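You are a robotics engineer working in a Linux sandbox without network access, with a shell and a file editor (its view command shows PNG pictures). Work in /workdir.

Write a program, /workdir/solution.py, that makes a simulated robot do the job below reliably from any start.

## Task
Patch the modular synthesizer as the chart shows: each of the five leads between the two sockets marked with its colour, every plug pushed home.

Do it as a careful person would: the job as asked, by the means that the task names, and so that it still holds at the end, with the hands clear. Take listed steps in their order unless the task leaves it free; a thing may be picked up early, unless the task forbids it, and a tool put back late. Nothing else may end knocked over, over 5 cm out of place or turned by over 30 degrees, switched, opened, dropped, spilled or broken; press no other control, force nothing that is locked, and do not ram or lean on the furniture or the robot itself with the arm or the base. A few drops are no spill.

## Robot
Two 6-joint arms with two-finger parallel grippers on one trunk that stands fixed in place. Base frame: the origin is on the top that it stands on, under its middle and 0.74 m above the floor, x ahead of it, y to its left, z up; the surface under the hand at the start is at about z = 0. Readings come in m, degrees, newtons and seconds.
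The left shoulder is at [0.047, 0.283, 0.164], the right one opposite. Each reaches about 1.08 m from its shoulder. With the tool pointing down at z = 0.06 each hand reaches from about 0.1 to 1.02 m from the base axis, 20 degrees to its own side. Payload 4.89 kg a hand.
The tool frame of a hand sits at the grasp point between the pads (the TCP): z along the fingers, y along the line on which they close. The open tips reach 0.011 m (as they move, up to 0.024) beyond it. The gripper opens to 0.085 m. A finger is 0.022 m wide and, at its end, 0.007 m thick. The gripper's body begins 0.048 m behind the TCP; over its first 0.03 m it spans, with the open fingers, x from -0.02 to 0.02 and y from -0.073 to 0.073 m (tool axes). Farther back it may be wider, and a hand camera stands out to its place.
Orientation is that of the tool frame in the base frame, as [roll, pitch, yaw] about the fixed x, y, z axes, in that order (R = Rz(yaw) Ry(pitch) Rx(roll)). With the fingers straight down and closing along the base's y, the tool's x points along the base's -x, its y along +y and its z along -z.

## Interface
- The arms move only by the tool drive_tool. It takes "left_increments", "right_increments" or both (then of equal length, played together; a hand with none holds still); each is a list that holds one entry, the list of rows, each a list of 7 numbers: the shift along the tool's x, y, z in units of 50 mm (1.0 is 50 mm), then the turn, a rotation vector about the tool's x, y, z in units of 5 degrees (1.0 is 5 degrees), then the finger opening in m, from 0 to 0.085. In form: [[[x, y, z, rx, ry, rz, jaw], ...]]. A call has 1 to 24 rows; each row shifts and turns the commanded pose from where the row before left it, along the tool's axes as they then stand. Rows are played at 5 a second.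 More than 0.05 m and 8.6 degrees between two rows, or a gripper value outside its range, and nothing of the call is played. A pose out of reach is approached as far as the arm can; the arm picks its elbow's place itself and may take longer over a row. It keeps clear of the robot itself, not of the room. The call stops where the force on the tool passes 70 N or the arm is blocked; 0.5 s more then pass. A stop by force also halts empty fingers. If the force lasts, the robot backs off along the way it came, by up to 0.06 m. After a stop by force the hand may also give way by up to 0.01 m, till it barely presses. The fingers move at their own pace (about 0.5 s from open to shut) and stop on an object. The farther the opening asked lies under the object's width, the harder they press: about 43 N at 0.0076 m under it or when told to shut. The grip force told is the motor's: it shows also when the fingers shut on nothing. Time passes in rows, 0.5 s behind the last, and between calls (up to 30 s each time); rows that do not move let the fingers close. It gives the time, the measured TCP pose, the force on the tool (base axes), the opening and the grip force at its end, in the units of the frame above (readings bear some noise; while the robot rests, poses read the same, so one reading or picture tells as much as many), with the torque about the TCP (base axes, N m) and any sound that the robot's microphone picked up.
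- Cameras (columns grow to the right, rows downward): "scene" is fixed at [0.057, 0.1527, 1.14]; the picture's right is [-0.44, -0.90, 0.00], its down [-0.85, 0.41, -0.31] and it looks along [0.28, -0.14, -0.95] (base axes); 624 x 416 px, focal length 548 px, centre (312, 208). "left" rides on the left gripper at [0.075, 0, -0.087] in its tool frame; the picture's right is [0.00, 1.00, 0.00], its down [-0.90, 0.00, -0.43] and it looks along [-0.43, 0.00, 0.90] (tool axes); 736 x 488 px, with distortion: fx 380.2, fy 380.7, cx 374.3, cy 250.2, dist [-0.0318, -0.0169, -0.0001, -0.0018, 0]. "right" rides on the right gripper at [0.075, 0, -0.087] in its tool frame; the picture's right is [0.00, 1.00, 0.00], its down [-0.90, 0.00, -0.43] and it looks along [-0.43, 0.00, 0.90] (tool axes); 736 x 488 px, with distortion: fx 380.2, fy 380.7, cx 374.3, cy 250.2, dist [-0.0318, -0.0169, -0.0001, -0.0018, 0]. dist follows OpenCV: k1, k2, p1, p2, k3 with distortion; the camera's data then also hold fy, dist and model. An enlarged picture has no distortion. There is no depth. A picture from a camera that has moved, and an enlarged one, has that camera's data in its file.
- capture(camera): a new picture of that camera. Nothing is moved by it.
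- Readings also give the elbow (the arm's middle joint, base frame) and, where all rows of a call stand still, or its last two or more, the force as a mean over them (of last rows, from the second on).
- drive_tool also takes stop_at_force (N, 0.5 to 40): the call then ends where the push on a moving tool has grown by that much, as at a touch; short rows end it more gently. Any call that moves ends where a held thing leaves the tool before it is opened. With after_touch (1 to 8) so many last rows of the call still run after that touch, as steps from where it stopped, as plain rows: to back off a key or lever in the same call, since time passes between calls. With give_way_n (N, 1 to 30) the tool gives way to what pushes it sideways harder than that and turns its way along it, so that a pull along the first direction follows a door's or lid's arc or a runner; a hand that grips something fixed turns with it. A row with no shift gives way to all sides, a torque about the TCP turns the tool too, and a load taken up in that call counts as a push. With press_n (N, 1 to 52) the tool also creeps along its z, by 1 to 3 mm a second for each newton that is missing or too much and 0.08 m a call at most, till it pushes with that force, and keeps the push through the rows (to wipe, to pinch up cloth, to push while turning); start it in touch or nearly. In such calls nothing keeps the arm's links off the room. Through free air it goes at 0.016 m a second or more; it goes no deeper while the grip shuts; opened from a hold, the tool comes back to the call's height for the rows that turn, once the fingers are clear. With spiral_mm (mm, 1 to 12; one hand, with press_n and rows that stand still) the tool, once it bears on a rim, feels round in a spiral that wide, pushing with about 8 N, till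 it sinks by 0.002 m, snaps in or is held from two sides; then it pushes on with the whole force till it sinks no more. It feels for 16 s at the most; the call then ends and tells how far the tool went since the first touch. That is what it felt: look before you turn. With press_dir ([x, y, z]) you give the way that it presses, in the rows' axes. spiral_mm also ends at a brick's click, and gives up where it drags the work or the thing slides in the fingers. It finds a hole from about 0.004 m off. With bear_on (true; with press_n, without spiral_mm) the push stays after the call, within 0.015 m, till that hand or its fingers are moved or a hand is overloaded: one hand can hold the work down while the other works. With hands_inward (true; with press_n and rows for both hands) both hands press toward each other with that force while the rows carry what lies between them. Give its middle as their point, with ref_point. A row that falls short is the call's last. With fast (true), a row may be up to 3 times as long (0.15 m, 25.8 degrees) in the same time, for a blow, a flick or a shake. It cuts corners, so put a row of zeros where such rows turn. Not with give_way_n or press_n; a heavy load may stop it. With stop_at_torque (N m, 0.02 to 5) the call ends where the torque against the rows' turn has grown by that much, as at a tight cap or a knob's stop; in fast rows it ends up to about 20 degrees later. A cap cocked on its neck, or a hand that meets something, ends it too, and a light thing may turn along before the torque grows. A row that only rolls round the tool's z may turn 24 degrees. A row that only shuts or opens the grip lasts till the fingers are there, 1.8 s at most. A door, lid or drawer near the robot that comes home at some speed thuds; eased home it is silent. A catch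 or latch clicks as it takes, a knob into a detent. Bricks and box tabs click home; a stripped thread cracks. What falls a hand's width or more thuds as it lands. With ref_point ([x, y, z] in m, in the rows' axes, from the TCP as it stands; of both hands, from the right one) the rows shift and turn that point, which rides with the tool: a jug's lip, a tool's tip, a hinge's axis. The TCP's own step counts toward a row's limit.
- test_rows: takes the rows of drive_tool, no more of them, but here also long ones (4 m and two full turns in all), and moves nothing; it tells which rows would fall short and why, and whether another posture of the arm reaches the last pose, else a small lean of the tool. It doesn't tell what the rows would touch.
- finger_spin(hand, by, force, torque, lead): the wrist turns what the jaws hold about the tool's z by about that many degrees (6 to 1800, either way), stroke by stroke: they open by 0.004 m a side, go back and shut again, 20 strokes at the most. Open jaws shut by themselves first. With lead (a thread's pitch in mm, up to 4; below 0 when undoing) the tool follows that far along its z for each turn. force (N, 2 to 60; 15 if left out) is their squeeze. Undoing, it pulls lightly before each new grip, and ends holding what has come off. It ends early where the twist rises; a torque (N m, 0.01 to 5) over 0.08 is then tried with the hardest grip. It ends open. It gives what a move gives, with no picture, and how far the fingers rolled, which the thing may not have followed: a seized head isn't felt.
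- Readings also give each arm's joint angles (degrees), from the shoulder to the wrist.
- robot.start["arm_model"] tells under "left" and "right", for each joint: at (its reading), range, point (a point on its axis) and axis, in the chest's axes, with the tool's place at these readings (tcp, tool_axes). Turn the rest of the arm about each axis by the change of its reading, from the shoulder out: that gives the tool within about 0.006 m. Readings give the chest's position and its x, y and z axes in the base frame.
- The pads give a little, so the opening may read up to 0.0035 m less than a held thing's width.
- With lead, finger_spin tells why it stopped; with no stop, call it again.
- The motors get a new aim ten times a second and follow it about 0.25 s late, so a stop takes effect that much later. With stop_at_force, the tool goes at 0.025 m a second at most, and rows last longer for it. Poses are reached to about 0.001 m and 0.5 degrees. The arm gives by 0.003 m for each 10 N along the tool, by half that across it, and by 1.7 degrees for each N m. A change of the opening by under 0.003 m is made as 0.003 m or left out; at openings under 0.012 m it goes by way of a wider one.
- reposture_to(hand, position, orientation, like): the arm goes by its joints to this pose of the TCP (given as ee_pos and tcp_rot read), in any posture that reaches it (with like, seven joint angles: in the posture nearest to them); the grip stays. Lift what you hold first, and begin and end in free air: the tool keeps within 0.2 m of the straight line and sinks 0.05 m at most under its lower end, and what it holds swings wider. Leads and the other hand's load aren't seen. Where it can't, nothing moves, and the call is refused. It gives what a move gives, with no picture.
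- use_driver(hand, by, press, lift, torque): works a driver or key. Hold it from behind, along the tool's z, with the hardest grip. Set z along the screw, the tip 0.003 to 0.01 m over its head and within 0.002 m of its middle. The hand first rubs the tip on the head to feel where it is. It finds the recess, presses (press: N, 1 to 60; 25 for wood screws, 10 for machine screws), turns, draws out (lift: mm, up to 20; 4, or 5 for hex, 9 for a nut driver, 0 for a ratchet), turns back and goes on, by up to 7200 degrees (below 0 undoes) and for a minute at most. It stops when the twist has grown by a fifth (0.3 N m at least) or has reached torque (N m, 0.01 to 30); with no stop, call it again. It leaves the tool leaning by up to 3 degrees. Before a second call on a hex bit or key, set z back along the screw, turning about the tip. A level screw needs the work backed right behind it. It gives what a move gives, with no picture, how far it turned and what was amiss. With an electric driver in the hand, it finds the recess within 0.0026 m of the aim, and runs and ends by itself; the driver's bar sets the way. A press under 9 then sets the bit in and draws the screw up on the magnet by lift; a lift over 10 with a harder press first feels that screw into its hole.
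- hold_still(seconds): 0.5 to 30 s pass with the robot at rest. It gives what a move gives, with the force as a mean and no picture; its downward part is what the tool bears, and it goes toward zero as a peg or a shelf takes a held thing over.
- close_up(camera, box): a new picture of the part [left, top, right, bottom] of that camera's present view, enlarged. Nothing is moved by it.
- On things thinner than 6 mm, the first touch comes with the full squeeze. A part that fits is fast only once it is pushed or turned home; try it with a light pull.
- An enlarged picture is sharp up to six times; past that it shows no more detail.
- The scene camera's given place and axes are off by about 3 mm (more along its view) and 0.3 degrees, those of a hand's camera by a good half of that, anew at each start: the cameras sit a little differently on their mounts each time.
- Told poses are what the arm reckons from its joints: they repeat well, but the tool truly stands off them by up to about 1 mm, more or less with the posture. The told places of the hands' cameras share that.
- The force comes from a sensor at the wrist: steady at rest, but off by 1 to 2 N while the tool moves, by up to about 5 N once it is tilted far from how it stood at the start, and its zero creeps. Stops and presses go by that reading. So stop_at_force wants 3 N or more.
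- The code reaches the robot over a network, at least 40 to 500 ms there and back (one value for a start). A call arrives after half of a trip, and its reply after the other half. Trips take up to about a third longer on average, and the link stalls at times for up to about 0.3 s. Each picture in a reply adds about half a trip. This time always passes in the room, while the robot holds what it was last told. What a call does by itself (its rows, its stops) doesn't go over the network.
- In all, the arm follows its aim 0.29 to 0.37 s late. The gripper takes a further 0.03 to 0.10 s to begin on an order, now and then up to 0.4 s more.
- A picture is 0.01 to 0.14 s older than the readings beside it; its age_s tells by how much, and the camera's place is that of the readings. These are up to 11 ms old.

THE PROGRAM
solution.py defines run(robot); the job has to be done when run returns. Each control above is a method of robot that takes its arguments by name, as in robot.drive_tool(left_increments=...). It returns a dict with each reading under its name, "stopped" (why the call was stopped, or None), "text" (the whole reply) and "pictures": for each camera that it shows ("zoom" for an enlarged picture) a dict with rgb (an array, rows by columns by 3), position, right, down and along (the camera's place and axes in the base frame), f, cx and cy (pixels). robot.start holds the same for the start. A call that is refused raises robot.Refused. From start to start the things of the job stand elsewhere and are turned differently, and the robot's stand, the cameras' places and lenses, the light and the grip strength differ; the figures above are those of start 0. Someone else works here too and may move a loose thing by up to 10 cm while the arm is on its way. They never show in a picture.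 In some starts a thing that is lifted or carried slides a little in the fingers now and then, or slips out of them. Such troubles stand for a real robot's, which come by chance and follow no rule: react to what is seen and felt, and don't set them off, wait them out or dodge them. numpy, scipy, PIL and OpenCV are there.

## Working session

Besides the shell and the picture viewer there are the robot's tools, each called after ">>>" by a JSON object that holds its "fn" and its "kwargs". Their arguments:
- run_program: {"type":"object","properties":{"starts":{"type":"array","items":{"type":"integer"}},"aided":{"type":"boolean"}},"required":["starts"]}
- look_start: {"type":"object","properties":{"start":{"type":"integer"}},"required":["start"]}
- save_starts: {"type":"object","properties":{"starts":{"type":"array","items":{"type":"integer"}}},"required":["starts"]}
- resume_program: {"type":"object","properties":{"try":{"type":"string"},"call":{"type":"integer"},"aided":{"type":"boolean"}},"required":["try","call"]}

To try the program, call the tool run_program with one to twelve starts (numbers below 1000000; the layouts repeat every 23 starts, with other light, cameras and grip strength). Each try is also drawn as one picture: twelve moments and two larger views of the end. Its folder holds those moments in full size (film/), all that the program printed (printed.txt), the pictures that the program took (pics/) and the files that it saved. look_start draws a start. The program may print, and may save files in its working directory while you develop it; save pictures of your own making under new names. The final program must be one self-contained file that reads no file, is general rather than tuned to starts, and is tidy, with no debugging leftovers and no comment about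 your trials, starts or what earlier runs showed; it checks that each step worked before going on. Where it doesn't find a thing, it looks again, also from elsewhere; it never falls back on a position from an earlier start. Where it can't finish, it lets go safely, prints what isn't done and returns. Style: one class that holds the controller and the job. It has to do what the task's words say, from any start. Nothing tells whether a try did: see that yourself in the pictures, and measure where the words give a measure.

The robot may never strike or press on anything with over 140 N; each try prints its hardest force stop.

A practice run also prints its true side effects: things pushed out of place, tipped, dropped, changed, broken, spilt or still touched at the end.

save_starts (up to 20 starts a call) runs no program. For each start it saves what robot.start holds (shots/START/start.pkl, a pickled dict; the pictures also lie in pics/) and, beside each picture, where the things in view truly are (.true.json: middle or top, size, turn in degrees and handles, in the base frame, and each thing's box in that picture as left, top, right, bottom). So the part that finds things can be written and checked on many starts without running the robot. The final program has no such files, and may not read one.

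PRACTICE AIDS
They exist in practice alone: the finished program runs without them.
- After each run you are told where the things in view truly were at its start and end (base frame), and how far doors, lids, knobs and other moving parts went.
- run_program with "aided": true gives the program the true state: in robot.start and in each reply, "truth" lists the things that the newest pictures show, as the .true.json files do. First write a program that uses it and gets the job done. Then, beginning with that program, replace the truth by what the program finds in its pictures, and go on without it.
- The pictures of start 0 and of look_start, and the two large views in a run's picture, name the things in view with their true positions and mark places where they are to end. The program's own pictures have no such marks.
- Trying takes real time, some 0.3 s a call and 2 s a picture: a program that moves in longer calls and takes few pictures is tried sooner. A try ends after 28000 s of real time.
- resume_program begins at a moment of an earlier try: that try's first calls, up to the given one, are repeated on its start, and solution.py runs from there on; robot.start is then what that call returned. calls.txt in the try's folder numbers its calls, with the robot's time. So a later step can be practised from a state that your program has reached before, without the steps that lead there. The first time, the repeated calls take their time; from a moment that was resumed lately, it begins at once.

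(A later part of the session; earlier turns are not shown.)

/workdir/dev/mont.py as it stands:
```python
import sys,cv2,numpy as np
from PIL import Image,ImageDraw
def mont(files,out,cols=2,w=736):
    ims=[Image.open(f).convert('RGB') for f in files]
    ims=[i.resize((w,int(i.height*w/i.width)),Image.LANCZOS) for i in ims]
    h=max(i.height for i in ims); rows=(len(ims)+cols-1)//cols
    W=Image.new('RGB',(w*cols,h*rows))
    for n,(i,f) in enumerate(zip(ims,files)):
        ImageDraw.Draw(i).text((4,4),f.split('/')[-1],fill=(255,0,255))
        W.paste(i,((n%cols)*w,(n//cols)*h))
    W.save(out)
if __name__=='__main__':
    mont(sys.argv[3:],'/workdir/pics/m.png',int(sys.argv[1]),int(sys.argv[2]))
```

```bash
cd /workdir; sed -n 900,1330p solution.py
```

```text
                                               ((0.068,), (-0.007, 0.007), -0.2),
                                               ((0.008, 0.014, 0.020), (0,), -0.4)):
                points = np.array([middle + (BARREL_MIDDLE - station) * axes + offset * across
                                   for station in stations for offset in sideways])
                pixels = self.project(view, points)
                shown = np.where(self.visible(view, points), self.sample(mask, pixels), 0.5)
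                shown = np.maximum(shown, 0.5 * self.other_lead(view, colour, pixels) * (weight > 0))
                score += weight * shown.mean(axis=0)
        return score / len(views)

    def find_plugs(self, views, colour):
        """The plugs of a colour that two views both show, the most certain first."""
        seeds = []
        for view in views:
            rows, columns = np.indices(view.rgb.shape[:2])
            sink = ((columns - view.centre[0]) * view.axes[0, 2] + (rows - view.centre[1]) * view.axes[1, 2]
                    + view.f * view.axes[2, 2])
            per_metre = np.maximum(-sink, 0.3 * view.f) / max(view.eye[2] - 0.02, 0.05)
            seeds.append([seed for blob in self.blobs(view, colour, 0.009 * per_metre) for seed in blob.seeds])
        index = np.arange(400) + 0.5
        rise = 1 - index / 200
        directions = np.column_stack([np.sqrt(1 - rise ** 2) * wave(2.39996 * index) for wave in (np.cos, np.sin)]
                                     + [rise])

        def on_chart(middle):
            return self.chart and box_distance(self.chart, middle) < (0.003 if middle[2] < 0.02 else 0.012)

        guesses = []
        for a, b in itertools.product(*seeds):
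            middle, miss = self.triangulate([(views[0], a.pixel), (views[1], b.pixel)])
            sizes = [seed.radius * ((middle - view.eye) @ view.axes[2]) / view.f for seed, view in zip((a, b), views)]
            if (miss < 0.003 and -0.03 < middle[2] < 0.4 and 0.005 < min(sizes) and max(sizes) < 0.012
                    and not on_chart(middle)):
                score = self.likeness(views, colour, middle, directions) - 0.1 * np.abs(rise)
                guesses.append((score.max(), middle, directions[np.argmax(score)]))

        def known(middle):
            return any(norm(self.project(view, middle) - self.project(view, point_on(other, BARREL_MIDDLE)))
                       < 0.011 * view.f / norm(middle - view.eye) for other in plugs for view in views)

        plugs = []
        for _, middle, axis in sorted(guesses, key=lambda guess: -guess[0])[:12]:
            guess = Record(tip=middle + axis * BARREL_MIDDLE, axis=axis)
            plug = not known(middle) and self.fit_plug(views, colour, guess)
            if plug:
                middle = point_on(plug, BARREL_MIDDLE)
                score, reverse = self.likeness(views, colour, middle, np.array([plug.axis, -plug.axis]))
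                if (plug.match > 0.4 and score > max(reverse + 0.15, 0.8) and score + plug.match > 1.7
                        and plug.support > 5 and middle[2] > 0 and not on_chart(middle) and not known(middle)):
                    plugs.append(plug)
        return plugs

    # ------------------------------------------------------------------ looking

    def snap_from(self, hand, place, axes):
        """A view from this pose, or from the nearest one that is free."""
        shifts = [np.array(shift) for shift in itertools.product((0, -0.03, -0.06), (0, -0.03, 0.03), (0, 0.04))]
        poses = [(10 * norm(shift), place + shift, axes) for shift in shifts]
        self.travel(self.reachable(hand, poses, JAW_OPEN), {hand: JAW_OPEN})
        return self.snap(hand)

    def in_sight(self, state, target):
        eye = state.place + state.axes @ CAMERA
        links, palm = self.spheres(self.state(OTHER[state.hand]))
        body = np.vstack([*links, palm, *self.spheres(state)[0][:3]])
        return (np.all(segment_distance(eye, target, body[:, :3]) > body[:, 3] + 0.005)
                and not any(box_hides(box, eye, target) for box in (self.case, self.chart, POLE) if box))

    def stereo(self, hand, target, facing, distance, slant=0.0):
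        """Two views of a place from side by side, if possible with the camera on the facing side of the hand."""
        poses = []
        for yaw, lean, farther in itertools.product(np.radians(np.arange(0, 360, 20)), (0, 0.3, -0.3, 0.55), (0, 0.07)):
            side = heading(yaw)
            axes = frame(-UP * np.cos(lean) - side * np.sin(lean), side)
            poses.append((0.3 * angle_between(side, unit(level(facing))) + abs(lean - slant) + 5 * farther,
                          target - axes[:, 2] * (distance + farther) - axes[:, 1] * 0.2 * distance, axes))

        def options():
            for option in self.reachable(hand, poses, JAW_OPEN):
                first = option.goals[hand]
                option.second = self.shifted(first, first.axes[:, 1] * 0.4 * distance)
                if (option.second and np.abs(option.second.joints - first.joints).max() < 0.8
                        and self.clearance({hand: option.second}, None, {hand: JAW_OPEN}, True) >= MARGIN
                        and self.in_sight(first, target) and self.in_sight(option.second, target)):
                    yield option

        second = self.travel(options(), {hand: JAW_OPEN}).second
        views = [self.snap(hand)]
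        self.glide(second, step=0.04)
        return views + [self.snap(hand)]

    def free_plugs(self, views, colour):
        """The plugs of a colour in the views that are neither in a socket nor in a hand."""
        plugs = self.find_plugs(views, colour)
        for plug, index in itertools.product(plugs, set(self.missing(colour)) & set(self.trails)):
            offset = plug.tip - self.sockets[index]
            if plug.axis[2] < -0.95 and norm(level(offset)) < 0.006 and offset[2] < 0:
                self.filled[index], self.proud[index] = colour, max(offset[2] + PIN_END, 0)
        taken = [self.sockets[index] + (0.016 + self.proud.get(index, 0)) * UP
                 for index, name in self.filled.items() if name == colour]
        taken += [point_on(self.plug_in(self.state(hand)), BARREL_MIDDLE) for hand in HANDS if self.held[hand]]
        plugs = [plug for plug in plugs if all(norm(point_on(plug, BARREL_MIDDLE) - point) > 0.02 for point in taken)]
        return [self.rest(views, colour, plug) for plug in plugs[:2]]

    def note_plugs(self, views):
        for colour in HUES:
            if self.missing(colour):
                plugs = self.free_plugs(views, colour)
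                unseen = [old for old in self.loose[colour]
                          if not all(self.visible(view, point_on(old, BARREL_MIDDLE)) for view in views)]
                self.loose[colour] = (plugs + unseen)[:2]

    def survey(self):
        """Measure the panel with both cameras, read the chart and note where the leads lie."""
        down = frame(-UP, -AHEAD)
        panel_views, chart_views = [], []
        self.park("right")
        for hand in HANDS:
            side = SIDE[hand] * LEFT
            for spot in ((0.33, 0), (0.3, 0.2), (0.3, -0.2), (0.42, 0), (0.22, 0)):
                view = self.snap_from(hand, np.array([*spot, 0.33]), down)
                rings = self.on_plane(view, self.find_rings(view, CASE_HEIGHT), CASE_HEIGHT * UP)
                if len(rings) >= 2 * len(HUES):
                    break
            else:
                raise RuntimeError("the synthesizer's sockets were not found")
            middle = np.median(rings, axis=0)
            panel_views += [view, self.snap_from(hand, middle + 0.03 * side + 0.2 * UP, frame(-UP, side)),
                            self.snap_from(hand, middle + 0.04 * AHEAD + 0.15 * UP, frame(-UP - 0.45 * AHEAD, -AHEAD)),
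                            self.snap_from(hand, middle - 0.03 * side + 0.2 * UP, frame(-UP, -side))]
            chart_views.append(self.snap_from(hand, middle * LEFT + 0.06 * side + [0.4, 0, 0.35],
                                              frame(0.7 * AHEAD - UP, -AHEAD)))
            if hand == "left":
                self.park(hand)
        if not self.measure_panel(panel_views):
            raise RuntimeError("the synthesizer's sockets could not be measured")
        for view in chart_views:
            self.mount_view(view, self.mount[view.hand])
        others = itertools.product((0.33, 0.42), (0, 0.1, -0.1), (0.5, 0.9))
        while not self.read_chart(chart_views):
            x, y, lean = next(others, (None, None, None))
            if x is None:
                raise RuntimeError("the chart could not be read")
            chart_views = [self.snap_from("right", np.array([x, y + shift, 0.36]), frame(lean * AHEAD - UP, -AHEAD))
                           for shift in (-0.05, 0.05)]
        for hand in ("right", "left"):
            side = SIDE[hand] * LEFT
            self.note_plugs(self.stereo(hand, level(self.case.middle) + 0.28 * side, side, 0.33))
            self.park(hand)

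    def hand_for(self, place):
        return "left" if place[1] > self.case.middle[1] else "right"

    def missing(self, colour):
        return [index for index in self.patch[colour] if index not in self.filled]

    def unfinished(self, colour):
        return any(index not in self.filled or index in self.proud for index in self.patch[colour])

    # ------------------------------------------------------------------ picking a plug up

    def pin_grips(self, plug):
        """Ways to pinch a plug's pin from above, as (cost, place, axes)."""
        sideways = unit(cross(plug.axis, UP) + 1e-6 * LEFT)
        grips = []
        for lean, roll, depth in itertools.product(np.radians([0, 10, -10, 20, -20, 34, -34]),
                                                   np.radians([0, 12, -12, 25, -25]), (0.0053, 0.004, 0.0028)):
            down = spin(plug.axis, roll) @ cross(plug.axis, sideways)
            axes = frame(down * np.cos(lean) - plug.axis * np.sin(lean), plug.axis)
            deep = depth - 0.022 * max(np.sin(lean), 0)
            back = PIN_END - 0.0045 - (deep + BARREL_RADIUS) * max(-np.tan(lean), 0)
            corner = point_on(plug, back) + deep * down
            cost = abs(lean) + 1.5 * abs(roll) + 150 * (0.0053 - depth) + 0.3 * angle_between(axes[:, 2], -UP)
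            cost += 2 * (lean < -0.2)  # leaves the other hand no room, but serves to lay the plug elsewhere
            grips.append((cost, corner + axes @ [0.011, 0, -FINGERTIP], axes))
        return self.ranked(grips)

    def grip_options(self, hand, plug, grips, others=None):
        """Those of the grips that this hand can make, each with the state above it from which it goes down."""
        neighbours = [self.plug_spheres(other) for plugs in self.loose.values() for other in plugs
                      if norm(other.tip - plug.tip) > 0.005]
        neighbours = np.vstack([np.zeros((0, 4))] + neighbours)
        for cost, place, axes in grips:
            state = self.posture(hand, place, axes)
            if not state or self.clearance({hand: state}, others, {hand: 0.006}) < 0.0008:
                continue
            for width, approach in itertools.product((0.03, 0.02, 0.014), (UP, -axes[:, 2])):
                way = [self.shifted(state, rise * approach) for rise in (0, 0.025, 0.05, 0.075, 0.1)]
                if (all(way) and abs(way[-1].joints[5] - state.joints[5]) < 1
                        and self.gap(self.spheres(state, width)[1], neighbours) > 0.002
                        and all(self.clearance({hand: step}, others, {hand: width}) > 0.0008 for step in way)):
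                    yield Record(goals={hand: way[-1]}, grip=state, width=width, approach=approach, cost=cost)
                    break

    def rest(self, views, colour, plug):
        """The measured plug, laid flat on the table or the panel if that is where it lies."""
        middle = point_on(plug, BARREL_MIDDLE)
        on_case = box_distance(self.case, level(middle) + 0.03 * UP) < 0
        height = BARREL_RADIUS + CASE_HEIGHT * on_case
        eye = np.mean([view.eye for view in views], axis=0)
        plug.lying = middle[2] < height + 0.006 and abs(plug.axis[2]) < (0.6 if middle[2] < height + 0.003 else 0.35)
        if plug.lying:
            axis = unit(level(plug.axis))
            middle = eye + (middle - eye) * (height - eye[2]) / (middle[2] - eye[2])
            flat = self.fit_plug(views, colour, Record(tip=middle + axis * BARREL_MIDDLE, axis=axis),
                                 (0.005, 0.005, 1e-5, 0.3, 1e-3), search=0.002)
            if flat:
                plug.tip, plug.axis = flat.tip, flat.axis
        return plug

    def curl(self, colour, plug):
        """The side of a plug to which its lead curls: 1 for left, -1 for right, 0 if the other plug is unknown."""
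        return np.sign(sum((other.tip - plug.tip) @ cross(UP, plug.axis) for other in self.loose[colour]))

    def grips(self, hand, radius):
        return abs(self.width(hand) - 2 * radius) < 0.003

    def pinch(self, hand, option, shift, lying):
        """Go down to a grip, for a lying thing till the fingertips touch, and close; gives the state there."""
        self.glide(self.shifted(option.grip, shift + 0.008 * option.approach))
        goal = option.grip.place + shift - 0.004 * lying * UP
        if self.nudge(hand, goal - self.state(hand).place, step=0.002, stop_at_force=3.5):
            self.nudge(hand, 0.0008 * UP)
        state = self.state(hand)
        self.set_jaw(hand, 0.0)
        return state

    def pick(self, hand, colour, plug):
        """Pinch a plug by its pin and lift it."""
        option = self.travel(self.grip_options(hand, plug, self.pin_grips(plug)))
        self.jaw[hand] = option.width
        self.glide(self.shifted(option.grip, 0.05 * option.approach))
        view = self.snap(hand)
        still = self.fit_plug([view], colour, plug, (0.005, 0.005, 0.0005, 0.1, 0.02))
        crept = still and point_on(still, PIN_END) - point_on(plug, PIN_END)
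        if not still or still.match < 0.5 or norm(crept) > 0.006:
            self.glide(option.goals[hand])
            raise RuntimeError(f"the {colour} plug is no longer where it was seen")
        crept *= max(0, 1 - 0.0015 / (norm(crept) + 1e-9))
        state = self.pinch(hand, option, crept, plug.lying)
        if not self.grips(hand, PIN_RADIUS):
            self.set_jaw(hand, option.width)
            self.glide(option.goals[hand])
            raise RuntimeError(f"the fingers did not close on the {colour} pin")
        flat = np.array([1, 0, 1])
        self.held[hand] = Record(colour=colour, by_pin=True, tip=(plug.tip + crept - state.place) @ state.axes * flat,
                                 axis=unit(plug.axis @ state.axes * flat))
        self.curls[colour] = self.curl(colour, plug)
        self.loose[colour] = [other for other in self.loose[colour] if norm(other.tip - plug.tip) > 0.005]
        self.glide(option.goals[hand])

    def pulls(self, hand, colour, plug, stretches):
        """Options for drawing a plug to a freer place by one of these stretches of its cable, the best first."""
        pulls = []
        for stretch, bearing, length in itertools.product(stretches, np.radians(np.arange(0, 360, 20)), (0.08, 0.14)):
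            pull, lead = length * heading(bearing), level(stretch.tip - plug.tip)
            if pull @ lead > 0:
                pin = level(stretch.tip + pull) - norm(lead) * unit(lead + pull)
                cost = self.crowding(colour, pin) + 0.3 * angle_between(unit(pull), unit(lead))
                cost += 8 * norm(stretch.tip - point_on(plug, PLUG_END))
                cost += sum(20 * max(0.07 - norm(level(other.tip - pin)), 0) for other in self.loose[colour])
                pulls.append((cost, stretch, pull))
        for cost, stretch, pull in self.ranked(pulls)[:200]:
            if not hasattr(stretch, "option"):
                stretch.option = next(self.grip_options(hand, stretch, self.pin_grips(stretch)[:30]), None)
            lifted = stretch.option and self.shifted(stretch.option.grip, 0.025 * stretch.option.approach)
            end = lifted and self.shifted(lifted, pull)
            way = end and self.leg({hand: lifted}, {hand: end})
            if way and all(self.clearance(states, None, {hand: 0.03}) > 0.004 for states in way):
                yield Record(**vars(stretch.option), way=[{hand: lifted}] + way, pull=pull)

    def tug(self, colour, plug):
        """Draw a plug whose pin cannot be gripped where it lies along the table by its cable."""
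        hand = self.hand_for(plug.tip)
        self.park(OTHER[hand])
        stretches = self.find_cable(self.stereo(hand, point_on(plug, 0.13), plug.axis, 0.25), colour)
        option = self.travel(self.pulls(hand, colour, plug, stretches))
        self.jaw[hand] = option.width
        self.pinch(hand, option, np.zeros(3), True)
        if self.width(hand) > CABLE_RADIUS:
            self.play(option.way, stop_at_force=SNAG)
            self.loose[colour] = []
        self.set_jaw(hand, 0.03)
        self.withdraw(hand, HOVER * UP)

    # ------------------------------------------------------------------ handing it over

    def aim(self, hand, hold, tip, axis, sideways):
        """The state in which a hand that holds a plug in this way has its tip here, pointing along the axis."""
        axes = frame(axis, sideways) @ frame(hold.axis, LEFT).T
        return self.posture(hand, tip - axes @ hold.tip, axes)

    def taking(self, taker, plug, sideways):
        """The taker's states for a handover: two to look from, one in line with the plug, and the grip."""
        grip = self.aim(taker, BARREL_HOLD, plug.tip, plug.axis, sideways)
        if not grip:
            return None
        shifts = [(0.005, 0.035, -0.09), (0.005, -0.035, -0.09), (0, 0, -0.06)]
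        states = [self.shifted(grip, grip.axes @ shift) for shift in shifts] + [grip]
        return states if all(states) and np.ptp([state.joints[5] for state in states]) < 1 else None

    def meetings(self, giver, anchor=None):
        """Options for where to hand the held plug over, the best first; the anchor is where its cable is fast."""
        taker, hold, now = OTHER[giver], self.held[giver], self.state(giver)
        places = []
        for x, y, z, bearing in itertools.product(np.arange(0.2, 0.51, 0.05), np.arange(-0.5, 0.51, 0.05), (0.16, 0.23),
                                                  np.radians(np.arange(0, 360, 15))):
            tip, outward = np.array([x, y, z]), heading(bearing)
            cost = 0.4 * angle_between(outward, SIDE[giver] * LEFT) + 2 * z
            if anchor is None:
                cost += 2 * norm(level(tip - now.place)) + abs(x - 0.33) - 4 * z
            else:
                span = norm(tip - 0.062 * outward + 0.037 * UP - anchor)
                if span > SPAN - 0.02:
                    continue
                cost += 5 * abs(span - 0.23) + 0.8 * angle_between(outward, unit(level(tip - anchor))) + abs(x - 0.33)
            cost += 8 * self.loop_depth(beads(tip, tip - 0.14 * outward + 0.12 * UP, 0.03, 0.1))
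            places.append((cost, tip, outward))
        options = []
        for cost, tip, outward in sorted(places, key=lambda place: place[0])[:1500]:
            for extra, pitch in ((0, 0.55), (0.25, 0.85), (0.4, 0.25)):
                axis, sideways = outward * np.cos(pitch) - UP * np.sin(pitch), cross(outward, UP)
                state = self.aim(giver, hold, tip, axis, sideways)
                if state:
                    options.append((cost + extra + 0.25 * abs(state.joints[5] - now.joints[5]), state, sideways))
        for cost, state, sideways in self.ranked(options):
            steps = self.taking(taker, self.plug_in(state), sideways)
            away = self.shifted(state, -0.08 * state.axes[:, 2])
            if (steps and away and self.clearance({giver: state}, {taker: steps[0]}, {taker: 0.04}, True) >= MARGIN
                    and self.clearance({giver: away}, {taker: steps[-1]}, {giver: 0.03, taker: 0.04}) >= 0.006
                    and all(self.clearance({taker: step}, {giver: state}, {taker: 0.04}, step is not steps[-1])
                            >= (0.006 if step is steps[-1] else MARGIN) for step in steps[::-1])):
                yield Record(goals={giver: state}, cost=cost)

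    def anchor(self, colour):
        fast = [self.sockets[index] + (PLUG_END - PIN_END) * UP for index in self.patch[colour] if index in self.filled]
        return fast[0] if fast else None

    def hand_over(self, giver):
        """Pass the plug that one hand holds by the pin to the other, which takes it by the barrel."""
        taker, colour = OTHER[giver], self.held[giver].colour
        self.park(taker)
        option = self.travel(option for option in self.meetings(giver, self.anchor(colour))
                             if self.clearance(option.goals, roomy=True) >= MARGIN)
        state = self.state(giver)
        plug = self.plug_in(state)
        steps = self.taking(taker, plug, state.axes[:, 1])
        if not steps:
            raise RuntimeError("the plug is out of the other hand's reach")
        self.travel([Record(goals={taker: steps[0]})], {taker: 0.04})
        views = [self.snap(taker)]
        self.glide(steps[1])
        views.append(self.snap(taker))
        seen = self.fit_plug(views, colour, plug, (0.005, 0.002, 0.004, 0.03, 0.15), state.axes[:, 1])
        if not seen or seen.match < 0.6:
            seen = next((found for found in self.find_plugs(views, colour) if norm(found.tip - plug.tip) < 0.04), None)
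        if not seen:
            raise RuntimeError(f"the {colour} plug was not seen in the {giver} hand")
        steps = self.taking(taker, seen, state.axes[:, 1])
        if not steps or self.clearance({taker: steps[3]}, None, {taker: 0.04}) < 0.002:
            raise RuntimeError(f"the {colour} plug lies awkwardly in the {giver} hand")
        self.glide(steps[2])
        self.glide(steps[3], step=0.015)
        if norm(self.state(taker).place - steps[3].place) > 0.001:
            self.glide(steps[3])
        grip = self.state(taker)
        self.set_jaw(taker, 0.0)
        if not self.grips(taker, BARREL_RADIUS):
            self.set_jaw(taker, 0.04)
            self.glide(steps[2])
            raise RuntimeError(f"the fingers did not close on the {colour} barrel")
        flat = np.array([1, 0, 1])
        self.set_jaw(giver, 0.03)
        self.held[giver] = None
        self.held[taker] = Record(colour=colour, by_pin=False, tip=(seen.tip - grip.place) @ grip.axes * flat,
                                  axis=unit(seen.axis @ grip.axes * flat))
        self.glide(self.shifted(state, -0.08 * state.axes[:, 2]))

    def check_grip(self, hand):
        if not self.grips(hand, BARREL_RADIUS):
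            raise RuntimeError(f"the {self.held[hand].colour} plug has slipped from the fingers")

    def check_hold(self, hand):
        """See where the plug sits in the fingers now."""
        self.check_grip(hand)
        state, hold, view = self.state(hand), self.held[hand], self.snap(hand)
        plug = self.plug_in(state)
        fits = [self.fit_plug([view], hold.colour, Record(tip=point_on(plug, back), axis=plug.axis),
                              (0.004, 0.0005, 0.001, 0.01, 0.03), state.axes[:, 1])
                for back in (0, -0.007, 0.007, -0.014)]
        fits = [fit for fit in fits if fit and fit.match > 0.45]
        if fits:
            seen = max(fits, key=lambda fit: fit.support + 3 * fit.foot - 200 * norm(fit.tip - plug.tip))
            hold.tip = (seen.tip - state.place) @ state.axes * [1, 0, 1]
            hold.axis = unit(seen.axis @ state.axes * [1, 0, 1])

    # ------------------------------------------------------------------ plugging it in

    def upright(self, hand, tip, trail):
        """The state with the held plug pointing down, its tip here and its cable leaving towards the trail."""
        hold = self.held[hand] if self.held[hand] and not self.held[hand].by_pin else BARREL_HOLD
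        return self.aim(hand, hold, tip, -UP, cross(UP, trail))

    def descent(self, hand, index, trail):
        """The states on the way down into a socket, if the hand can take it; else None."""
        states = [self.upright(hand, self.sockets[index] + height * UP, trail) for height in (HOVER, 0.03, 0, -PIN_END)]
        others = {OTHER[hand]: self.parked(OTHER[hand])}
        if (all(states) and np.ptp([state.joints[5] for state in states]) < 1
                and all(self.clearance({hand: state}, others, {hand: 0.028}, skip=index) >= 0.004
                        for state in states[::-1])):
            return states
        return None

    def covering(self, colour, ends):
        """How much a lead's loop would be in the way of the other leads' empty sockets; ends are (socket, trail)."""
        (a, a_trail), (b, b_trail) = ((self.sockets[index], trail) for index, trail in ends)
        for reach in np.arange(0.13, 0, -0.01):
            corners = np.array([a, a + reach * a_trail, b + reach * b_trail, b])
            if norm(np.diff(corners, axis=0)).sum() < 0.85 * CABLE_LENGTH:
                break
        empty = self.sockets[[index for name in HUES if name != colour for index in self.missing(name)]]
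        gaps = np.min([segment_distance(*pair, empty) for pair in zip(corners, corners[1:])], axis=0)
        return np.exp(-(gaps / 0.035) ** 2).sum()

    def crowding(self, colour, spot):
        """How hard a pin would be to reach at this place on the table."""
        others = [point_on(plug, np.linspace(0, 0.22, 23))
                  for name in HUES if name != colour for plug in self.loose[name]]
        limits = [box_distance(self.case, spot) - 0.08, box_distance(self.chart, spot) - 0.09,
                  self.wall - 0.12 - spot[0], norm(spot) - 0.26, 0.45 - abs(spot[1]),
                  *(norm(level(spot - arm.points[0])) - 0.24 for arm in self.arms.values()),
```

```bash
cd /workdir/runs/051_start14; python3 ../../dev/mont.py 2 736 v047_l.jpg v049_l.jpg v093_l.jpg s0616.jpg; ls -la ../../pics/m.png pics/m.png 2>/dev/null
```

```text
-rw-r--r-- 1 agent agent 1528273 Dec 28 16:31 ../../pics/m.png
```

```bash
cd /workdir; python3 dev/mont.py 2 736 runs/051_start14/v047_l.jpg runs/051_start14/v049_l.jpg runs/051_start14/v093_l.jpg runs/051_start14/s0616.jpg; ls -la pics/m.png
```

```text
-rw-r--r-- 1 agent agent 1528273 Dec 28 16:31 pics/m.png
```

View /workdir/pics/m.png

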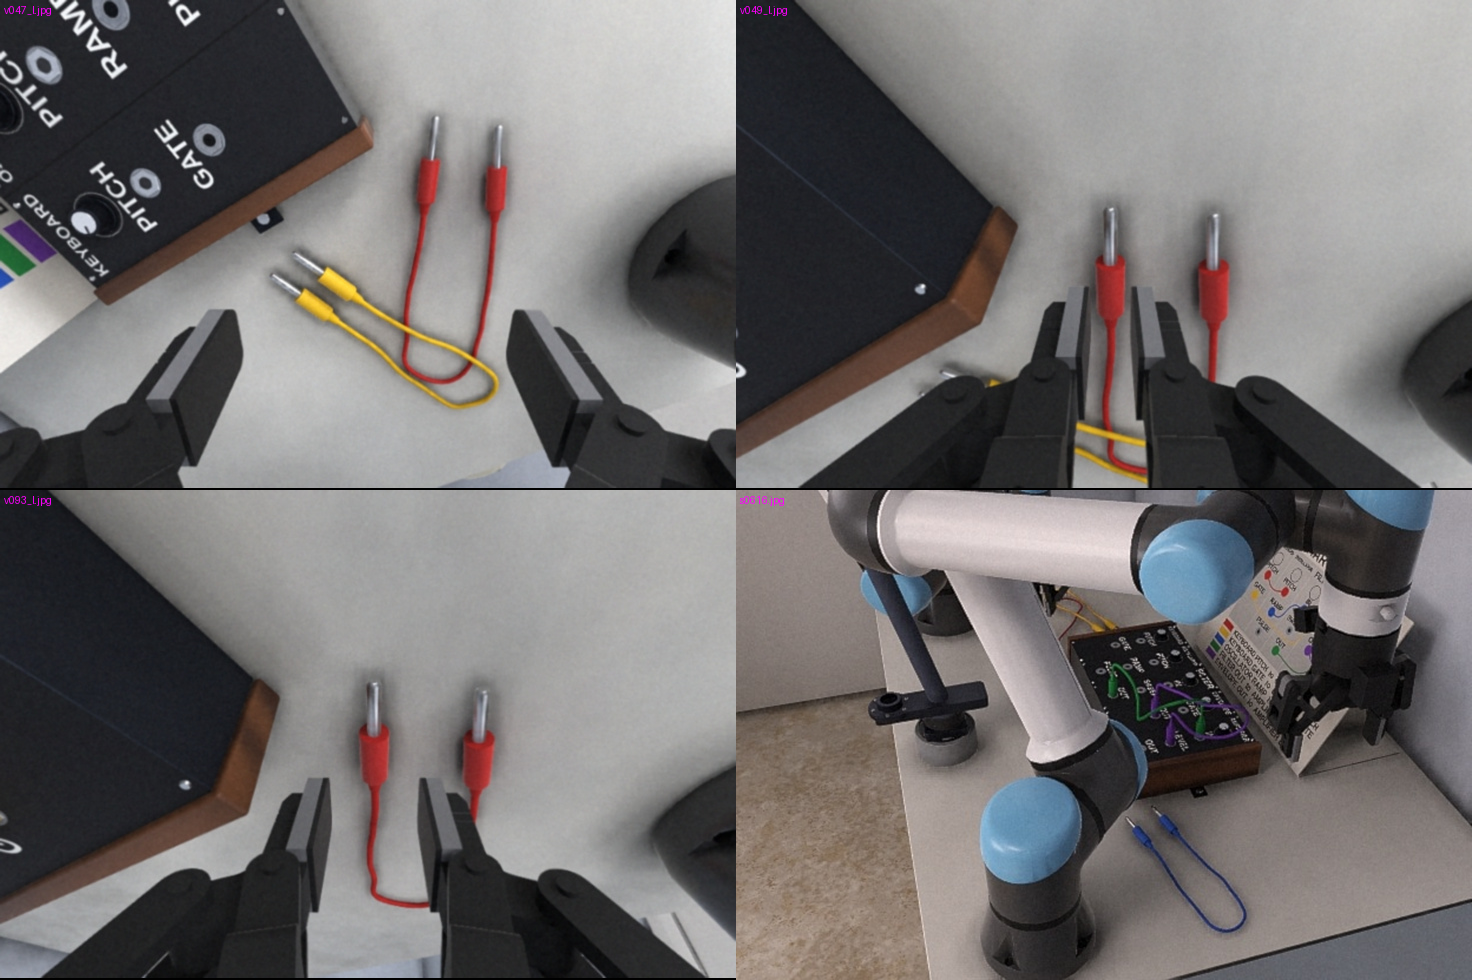

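```bash
cd /workdir; sed -n 1330,1800p solution.py
```

```text
                  *(norm(level(spot - arm.points[0])) - 0.24 for arm in self.arms.values()),
                  *(0.5 * (norm(level(points - spot)).min() - 0.05) for points in others)]
        return -15 * np.minimum(limits, 0).sum() + 8 * self.loop_depth(np.array([[*level(spot) + 0.1 * UP, 0.02]]))

    def trail_options(self, colour, curl):
        """Ways to lay a lead out from one of its sockets onto the table, as (cost, socket, trail), the best first."""
        options = []
        for (index, mate), bearing in itertools.product(itertools.permutations(self.patch[colour]),
                                                        np.radians(np.arange(0, 360, 10))):
            trail, socket = heading(bearing), self.sockets[index]
            spots = level(socket) + LANDINGS @ [trail, curl * cross(trail, UP)]
            cost = np.mean([self.crowding(colour, spot) for spot in spots])
            if cost < 1.2:
                cost += 0.3 * min(self.covering(colour, [(index, trail), (mate, heading(angle))])
                                  for angle in np.radians(np.arange(0, 360, 45)))
                cost += 0.3 * np.exp(-(segment_distance(socket, socket + 0.2 * trail, self.sockets[mate]) / 0.04) ** 2)
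                cost += 0.5 * (index in self.trails and trail @ self.trails[index] > 0.99)
                options.append((cost, index, trail))
        return self.ranked(options)

    def landings(self, hand, colour, curl):
        """Options for bringing a hanging lead to a socket so that its other plug comes to lie on free table."""
        others = {OTHER[hand]: self.parked(OTHER[hand])}
        for cost, index, trail in self.trail_options(colour, curl):
            way = [self.upright(hand, level(self.sockets[index]) + out * trail + height * UP, trail)
                   for out, height in ((0.22, 0.48), (0.22, 0.4), (0.21, 0.27), (0.12, 0.2))]
            way = way if way[0] else way[1:]
            down = all(way) and self.descent(hand, index, trail)
            if (down and np.ptp([state.joints[5] for state in way + down]) < 1.5
                    and all(self.clearance({hand: state}, others) >= MARGIN for state in way)):
                yield Record(goals={hand: way[0]}, way=way[1:] + down[:1], index=index, trail=trail, cost=cost)

    def lay_out(self, hand):
        """Lift the whole lead and carry it to its first socket; gives that socket and the cable's direction."""
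        state, colour = self.state(hand), self.held[hand].colour
        rise = (0.48 - self.plug_in(state).tip[2]) * UP
        shifts = (0 * UP, 0.06 * AHEAD, -0.06 * AHEAD, 0.06 * LEFT, -0.06 * LEFT, -0.08 * UP, -0.16 * UP)
        self.travel(self.reachable(hand, [(norm(shift), state.place + rise + shift, state.axes) for shift in shifts]))
        option = self.travel(self.landings(hand, colour, self.curls[colour]))
        self.loose[colour] = []
        for state in option.way:
            self.glide(state)
        return option.index, option.trail

    def swing_round(self, hand, goal):
        """Pass the lead's fast end in an arc, with the cable's side of the hand towards it, so that it doesn't wind."""
        start, anchor = self.state(hand), self.anchor(self.held[hand].colour)
        stages = int(abs(goal.joints[5] - start.joints[5]) / 2) + 1
        for axes in map(self.turning(start, goal), np.arange(1, stages) / stages):
            outward = unit(cross(UP, axes[:, 1]))
            poses = [(5 * abs(rise - 0.2) - 10 * out, anchor + out * outward + rise * UP, axes)
                     for out in (0.11, 0.08, 0.05, 0.02) for rise in (0.2, 0.24, 0.16)]
            options = (option for option in self.reachable(hand, poses) if self.route(option.goals, detours=0))
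            option = next(options, None)
            if option:
                self.travel([option])

    def bring_over(self, hand):
        """Carry the lead's second plug to its socket; gives that socket and the cable's direction."""
        colour = self.held[hand].colour
        first, index = sorted(self.patch[colour], key=lambda index: index not in self.filled)
        natural = unit(self.sockets[first] - self.sockets[index] + 0.05 * self.trails[first])
        options = []
        for trail in map(heading, np.radians(np.arange(0, 360, 15))):
            down = self.descent(hand, index, trail)
            if down:
                cost = self.covering(colour, [(first, self.trails[first]), (index, trail)])
                cost += 0.3 * angle_between(trail, natural)
                cost += max(abs(down[0].joints[5] - self.state(hand).joints[5]) - 4, 0)
                options.append((cost, Record(goals={hand: down[0]}, trail=trail)))
        options = [option for _, option in self.ranked(options)]
        if options:
            self.swing_round(hand, options[0].goals[hand])
        return index, self.travel(options).trail

    def depth_in(self, hand, index):
        return (self.sockets[index] - self.plug_in(self.state(hand)).tip)[2]

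    def slide_in(self, hand, index):
        """Lower the held plug onto a socket and follow the slope of its mouth; tells whether it went in."""
        rest = self.force(hand)
        for depth in (-0.004, 0.0095):
            way = self.sockets[index] - depth * UP - self.plug_in(self.state(hand)).tip
            if self.nudge(hand, way, step=0.002, stop_at_force=5):
                break
        for _ in range(7):
            load = self.force(hand) - rest
            if self.depth_in(hand, index) > 0.007 or load[2] > 12:
                break
            self.nudge(hand, level(load) * 0.0003 * (norm(level(load)) > 0.8) - 0.0015 * UP)
        return self.depth_in(hand, index) > 0.007

    def enter(self, hand, index, trail):
        """Feel for a socket's hole, as the plug may have swung in the fingers; tells whether it was found."""
        hold = self.held[hand]
        tip, axis = hold.tip, hold.axis
        for swing, aside in PROBES:
            hold.axis = spin(LEFT, swing / PIVOT_TO_TIP) @ axis
            hold.tip = tip + PIVOT_TO_TIP * (hold.axis - axis) + aside * LEFT
            self.glide(self.upright(hand, self.sockets[index] + 0.01 * UP, trail), step=0.01)
            if self.slide_in(hand, index):
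                return True
            self.nudge(hand, 0.012 * UP)
        hold.tip, hold.axis = tip, axis
        return False

    def sweep(self, hand, index):
        """Stir round a socket with the pin that is in it, to push cables off the nut."""
        self.nudge(hand, (self.depth_in(hand, index) + 0.002) * UP)
        start = self.state(hand)
        for reach in (0.014, 0.01):
            way = [{hand: self.shifted(start, reach * min(turn, 1) * heading(2 * np.pi * turn))}
                   for turn in np.linspace(0.1, 2, 24)]
            if all(states[hand] and self.clearance(states, skip=index) > 0.002 for states in way):
                self.play(way, stop_at_force=SNAG)
                break

    def regrip(self, hand, index):
        """Take a new hold of a plug that stands in a socket, as it may be wedged or have slid in the fingers."""
        place = self.state(hand).place + max(self.depth_in(hand, index) - 0.024, 0) * UP
        self.set_jaw(hand, 0.019)
        for _ in range(2):
            self.nudge(hand, place - self.state(hand).place)
        self.set_jaw(hand, 0.0)
        self.check_grip(hand)

    def push_home(self, hand, index, friction=0):
        """Push the held plug down its socket step by step, easing off sideways; tells whether it snapped in.

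        Where the last stretch takes more than the socket's friction, a cable is under the barrel: it gives up then.
        """
        def unload():
            self.nudge(hand, (self.force(hand) - rest) * [0.00015, 0.00015, 0.00028])

        rest, regrips, self.snapped = self.force(hand), 0, False
        spare = 5 if self.failures[self.held[hand].colour] < 5 else PUSH
        for _ in range(40):
            load, depth = self.force(hand) - rest, self.depth_in(hand, index)
            stands, slid = depth > PIN_END / 2, depth > PIN_END + 0.005
            if depth < PIN_END - 0.0045:
                friction = max(friction, load[2])
            enough = 20 if self.snapped else min(friction + spare, PUSH if stands else 30)
            if load[2] > enough or (slid and regrips > 2):
                break
            if slid or (stands and load[2] > 24 + 8 * regrips):
                unload()
                self.regrip(hand, index)
                regrips += 1
                continue
            ease = level(load) * 0.00015 * (norm(level(load)) > 1.5)
            if self.nudge(hand, ease - 0.003 * UP, step=0.002, stop_at_force=25):
                break
        unload()
        return self.snapped

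    def insert(self, hand, index, trail):
        """Push the held plug home, from over its socket, and let go of it."""
        colour, socket, jammed = self.held[hand].colour, self.sockets[index], False
        self.trails[index] = trail
        self.pressed.discard(index)
        for _ in range(5):
            self.glide(self.upright(hand, socket + 0.02 * UP, trail))
            self.check_hold(hand)
            if not self.enter(hand, index, trail):
                break
            if jammed:
                self.sweep(hand, index)
            elif self.push_home(hand, index):
                self.filled[index] = colour
                self.release(hand, index, trail)
                return
            jammed = self.depth_in(hand, index) > 0.02
            if jammed:
                self.regrip(hand, index)
            self.nudge(hand, (self.depth_in(hand, index) + 0.018) * UP)
        self.glide(self.shifted(self.state(hand), HOVER * UP))
        raise RuntimeError(f"the {colour} plug did not go home")

    def release(self, hand, index, trail):
        """Let go of a plug in its socket, see how it stands, and take the hand away."""
        self.set_jaw(hand, 0.028)
        self.held[hand] = None
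        self.proud.pop(index, None)
        self.withdraw(hand, 0.035 * UP)
        proud = self.standing(index, self.snap(hand))
        if proud and proud > 0.003:
            self.proud[index] = proud
        self.withdraw(hand, 0.03 * UP - 0.02 * trail)
        self.withdraw(hand, 0.15 * UP)

    def withdraw(self, hand, shift):
        """Move a hand away from the panel gently; if a cable has caught on it, work it loose."""
        start = self.state(hand)
        goal = self.shifted(start, shift)
        if not goal or self.own_gap(goal) < min(OWN_MARGIN, self.own_gap(start)):
            return
        for sidestep in ([0.03, 0, 0], [-0.03, 0.02, 0], [-0.03, -0.02, 0], [0.03, 0.03, 0], [0.03, -0.03, 0]):
            if not self.nudge(hand, goal.place - self.state(hand).place, stop_at_force=SNAG / 2):
                return
            slack = self.shifted(self.state(hand), level(start.axes @ sidestep) - 0.02 * UP)
            if slack and self.clearance({hand: slack}) > 0.003:
                self.nudge(hand, slack.place - self.state(hand).place, step=0.005, stop_at_force=2 * SNAG)
            if not self.held[hand]:
                self.set_jaw(hand, 0.05 if self.jaw[hand] < 0.04 else 0.028)
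        raise RuntimeError(f"a cable holds the {hand} hand back")

    def standing(self, index, view):
        """How far a plug stands proud of its socket; None if the view doesn't show it there."""
        home = self.sockets[index] - PIN_END * UP
        fits = [self.fit_plug([view], self.filled[index], Record(tip=home + rise * UP, axis=-UP),
                              (0.004, 0.0006, 0.0006, 0.015, 0.015), search=0.003)
                for rise in np.arange(0, PIN_END, 0.006)]
        seen = max(filter(None, fits), key=lambda fit: fit.support, default=None)
        return (seen.tip - home)[2] if seen and seen.match > 0.8 and seen.support >= 15 and seen.foot >= 4 else None

    def seize(self, index):
        """Take a plug that stands in a socket by its barrel; gives the hand and the way that its cable may leave."""
        colour = self.filled[index]
        choices = [(abs(turn) - SIDE[hand] * self.trails[index][1], hand, spin(UP, turn) @ self.trails[index])
                   for hand in HANDS for turn in np.radians([0, 15, -15, 30, -30, 50, -50])]
        for _, hand, trail in self.ranked(choices):
            down = self.descent(hand, index, trail)
            if down:
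                break
        else:
            raise RuntimeError(f"the {colour} plug cannot be reached in its socket")
        self.park(OTHER[hand])
        self.travel([Record(goals={hand: down[0]})], {hand: 0.028})
        self.glide(self.shifted(down[-1], self.proud.get(index, 0) * UP), step=0.015)
        self.set_jaw(hand, 0.0)
        if not self.grips(hand, BARREL_RADIUS):
            self.release(hand, index, trail)
            raise RuntimeError(f"the fingers did not close on the {colour} barrel")
        self.held[hand] = Record(colour=colour, **vars(BARREL_HOLD))
        return hand, trail

    def press(self, index):
        """Push a plug home that stands proud of its socket."""
        hand, trail = self.seize(index)
        self.push_home(hand, index, friction=22)
        self.pressed.add(index)
        self.release(hand, index, trail)
        if index in self.proud:
            raise RuntimeError(f"the {self.filled[index]} plug still stands proud")

    def unplug(self, index):
        """Draw a plug out of its socket again and keep it in hand."""
        hand, _ = self.seize(index)
        del self.filled[index]
        self.proud.pop(index, None)
        self.nudge(hand, 0.045 * UP)
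        self.check_hold(hand)
        self.glide(self.shifted(self.state(hand), 0.08 * UP))

    def put_down(self, hand):
        """Lay the held plug on a free part of the table."""
        hold, now, options = self.held[hand], self.state(hand), []
        anchor = self.anchor(hold.colour)
        for x, y, steeper in itertools.product(np.arange(0.25, 0.56, 0.03), np.arange(-0.45, 0.46, 0.03),
                                               (0, 0.3, 0.6)):
            tip = np.array([x, y, 0.015])
            outward = unit(level(tip - (self.case.middle if anchor is None else anchor)))
            cost = self.crowding(hold.colour, level(tip)) + steeper + norm(tip - now.place)
            cost += sum(20 * max(0.09 - norm(level(other.tip - tip)), 0) for other in self.loose[hold.colour])
            if cost < 2.5 and (anchor is None or 0.2 < norm(tip - anchor) < SPAN + 0.02):
                pitch = steeper + (0 if hold.by_pin else 0.6)
                state = self.aim(hand, hold, tip, outward * np.cos(pitch) - UP * np.sin(pitch), cross(outward, UP))
                above = state and self.shifted(state, HOVER * UP)
                if above:
                    options.append((cost, above, state))
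        option = self.travel(Record(goals={hand: above}, low=state) for _, above, state in self.ranked(options)
                             if self.clearance({hand: state}, None, {hand: 0.03}) > 0.004
                             and self.clearance({hand: above}, roomy=True) > MARGIN)
        self.glide(option.low)
        self.loose[hold.colour] = [self.plug_in(self.state(hand))]
        self.set_jaw(hand, 0.03)
        self.held[hand] = None
        self.glide(option.goals[hand])

    # ------------------------------------------------------------------ the job

    def search(self, colour):
        """Look for a loose plug: first where its lead was laid out, then over the whole table."""
        middle = level(self.case.middle)
        spots = [level(self.sockets[index]) + 0.22 * self.trails[index]
                 for index in self.patch[colour] if index in self.filled]
        around = ((0, 0.3, 0), (0, 0.05, 0.07), (-0.17, 0.15, 0), (0.15, 0.3, 0), (0.12, 0.05, 0), (0, 0.5, 0))
        spots += [middle + [x, sign * y, z] for x, y, z in around for sign in (1, -1)]
        for spot in spots:
            hand = self.hand_for(spot)
            self.park(OTHER[hand])
            self.note_plugs(self.stereo(hand, spot, SIDE[hand] * LEFT, 0.3))
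            if self.loose[colour]:
                return
            if not self.missing(colour):
                break
        raise RuntimeError(f"no loose {colour} plug was found")

    def choose_pick(self, colour, hands):
        """The best (hand, plug) among the loose plugs of a colour, or None."""
        choices = []
        for hand, plug in itertools.product(hands, self.loose[colour]):
            other = OTHER[hand]
            option = next(self.grip_options(hand, plug, self.pin_grips(plug), {other: self.parked(other)}), None)
            if not option:
                continue
            cost = option.cost - 3 * SIDE[hand] * plug.tip[1]
            if self.anchor(colour) is None:
                landing = next(self.landings(other, colour, self.curl(colour, plug)), Record(cost=2))
                cost += 2 * landing.cost + 2.5 * SIDE[hand] * plug.tip[1]
            choices.append((cost, hand, plug))
        return self.ranked(choices)[0][1:] if choices else None

    def look_closely(self, colour):
        """Find a loose plug of the colour and measure it from near by; gives the hand that has looked."""
        if not self.loose[colour]:
            self.search(colour)
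        plug = self.loose[colour][0]
        hand, plug = self.choose_pick(colour, HANDS) or (self.hand_for(plug.tip), plug)
        self.park(OTHER[hand])
        for turn, slant in ((0, 0), (1.5, 0.55), (-1.5, 0.55)):
            views = self.stereo(hand, point_on(plug, BARREL_MIDDLE), spin(UP, turn) @ plug.axis, 0.19, slant)
            self.loose[colour] = []
            self.note_plugs(views)
            if self.loose[colour]:
                return hand
        raise RuntimeError(f"the {colour} plug is no longer where it was seen")

    def fetch(self, colour):
        """Get a plug of the colour into a hand; a lead whose loose plugs are out of reach is moved first."""
        for _ in range(3):
            hand = self.look_closely(colour)
            choice = self.choose_pick(colour, [hand])
            if choice:
                return self.pick(hand, colour, choice[1])
            if self.choose_pick(colour, HANDS):
                continue
            if self.anchor(colour) is not None:
                return self.unplug(next(index for index in self.patch[colour] if index in self.filled))
            self.tug(colour, self.loose[colour][self.random.integers(len(self.loose[colour]))])
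        raise RuntimeError(f"no {colour} plug can be gripped")

    def next_lead(self):
        """The lead to go on with: one that is begun, else the one that is the least in the others' way."""
        options = []
        for colour in HUES:
            if self.unfinished(colour):
                begun = self.anchor(colour) is not None
                costs = [] if begun else [option[0] for curl in (1, -1) for option in self.trail_options(colour, curl)]
                options.append((min(costs, default=2) - 4 * begun + 3 * (self.failures[colour] // 4), colour))
        return min(options)[1] if options else None

    def patch_one(self, colour):
        """Bring one plug of a lead into its socket."""
        fast = [index for index in self.patch[colour] if index in self.filled]
        fast.sort(key=lambda index: index not in self.proud)
        if fast and self.setbacks % 4 == 3:
            self.unplug(fast[0])
        elif fast and fast[0] in self.proud:
            self.press(fast[0])
            return
        else:
            self.fetch(colour)
        for hand in HANDS:
            if self.held[hand] and self.held[hand].by_pin:
                self.hand_over(hand)
        hand = next(hand for hand in HANDS if self.held[hand])
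        self.park(OTHER[hand])
        self.insert(hand, *(self.lay_out(hand) if self.anchor(colour) is None else self.bring_over(hand)))

    def inspect(self):
        """Look the patch over from several sides, and note the plugs that have come out or stand proud."""
        readings = {index: [] for index in self.filled}
        for bearing, index in itertools.product((0.9, 1.5, 0.4, 2.0, 0, 1.2), sorted(readings)):
            if index not in readings or bearing in [seen_from for seen_from, _ in readings[index]]:
                continue
            hand = self.hand_for(self.sockets[index] + 0.02 * LEFT)
            self.park(OTHER[hand])
            poses = []
            for yaw, lean, distance in itertools.product((0, 0.25, -0.25, 0.5), (0.25, 0.1), (0.31, 0.35, 0.39)):
                side = spin(UP, -SIDE[hand] * (bearing + yaw)) @ -AHEAD
                axes = frame(-UP * np.cos(lean) - side * np.sin(lean), side)
                poses.append((abs(yaw) - 2 * lean + 4 * distance,
                              self.sockets[index] - axes @ (CAMERA + distance * unit([-0.3, 0, 0.9])), axes))
            self.travel(self.reachable(hand, poses, JAW_OPEN), {hand: JAW_OPEN})
            view = self.snap(hand)
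            rings = self.on_plane(view, self.find_rings(view, self.sockets[0][2]), self.sockets[0])
            for other in sorted(readings):
                sight = view.eye - self.sockets[other]
                if other != index and (norm(sight) > 0.42 or unit(sight)[2] > 0.93):
                    continue
                proud = self.standing(other, view)
                readings[other].append((bearing, proud))
                heights = [height for _, height in readings[other] if height is not None]
                if proud is None and np.any(norm(rings - self.sockets[other]) < 0.003):
                    self.loose[self.filled.pop(other)] = []
                elif len(heights) > 1 and min(heights[-2:]) > (0.004 if other in self.pressed else 0.002):
                    self.proud[other] = np.median(heights)
                elif proud is None or abs(proud) > 0.002:
                    continue
                del readings[other]

    def recover(self):
        """After a setback, get the hands free and clear."""
        for hand in HANDS:
            if self.lost(hand):
                self.loose[self.held[hand].colour], self.held[hand] = [], None
            height = self.state(hand).place[2]
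            if height < (0.12 if self.held[hand] else 0.28):
                self.withdraw(hand, (0.08 if self.held[hand] else 0.3 - height) * UP)
        for hand in sorted(HANDS, key=lambda hand: bool(self.held[hand])):
            if self.held[hand]:
                self.put_down(hand)
            self.park(hand)

    def attempt(self, step, *arguments):
        try:
            step(*arguments)
            return True
        except (RuntimeError, self.robot.Refused) as setback:
            self.setbacks, self.trouble = self.setbacks + 1, str(setback)
            return False

    def let_go(self, hand):
        """Lower a plug that cannot be laid down as far as it goes, and open the fingers."""
        for _ in range(12):
            lower = self.shifted(self.state(hand), -0.03 * UP)
            free = lower and self.clearance({hand: lower}, roomy=True) >= MARGIN
            if not free or self.play([{hand: lower}], stop_at_force=SNAG):
                break
        self.loose[self.held[hand].colour], self.held[hand] = [], None
        self.set_jaw(hand, 0.04)

    def get_clear(self):
        """Get the hands free and clear, if need be by letting a plug go; tells whether they are."""
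        if any(self.attempt(self.recover) for _ in range(3)):
            return True
        for hand in HANDS:
            if self.held[hand]:
                self.attempt(self.let_go, hand)
        return any(self.attempt(self.recover) for _ in range(3))

    def work(self):
        """Patch lead after lead; tells whether the hands end clear. With a hand that is caught the job stops."""
        for _ in range(ROUNDS):
            colour = self.next_lead()
            if not colour:
                self.attempt(self.inspect)
                colour = self.next_lead()
            if not colour:
                break
            if self.attempt(self.patch_one, colour):
                self.setbacks = 0
                continue
            self.failures[colour] += 1
            if not self.get_clear():
                return False
        return self.get_clear()

    def run(self):
        surveyed = any(self.attempt(self.survey) for _ in range(3))
        clear = self.work() if surveyed else self.get_clear()
        undone = [colour for colour in HUES if not self.patch or self.unfinished(colour)]
        if undone:
            print(f"Not patched: {', '.join(undone)} ({self.trouble}).")
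        if not clear:
            print(f"The hands are not clear ({self.trouble}).")


def run(robot):
    Patcher(robot).run()
```

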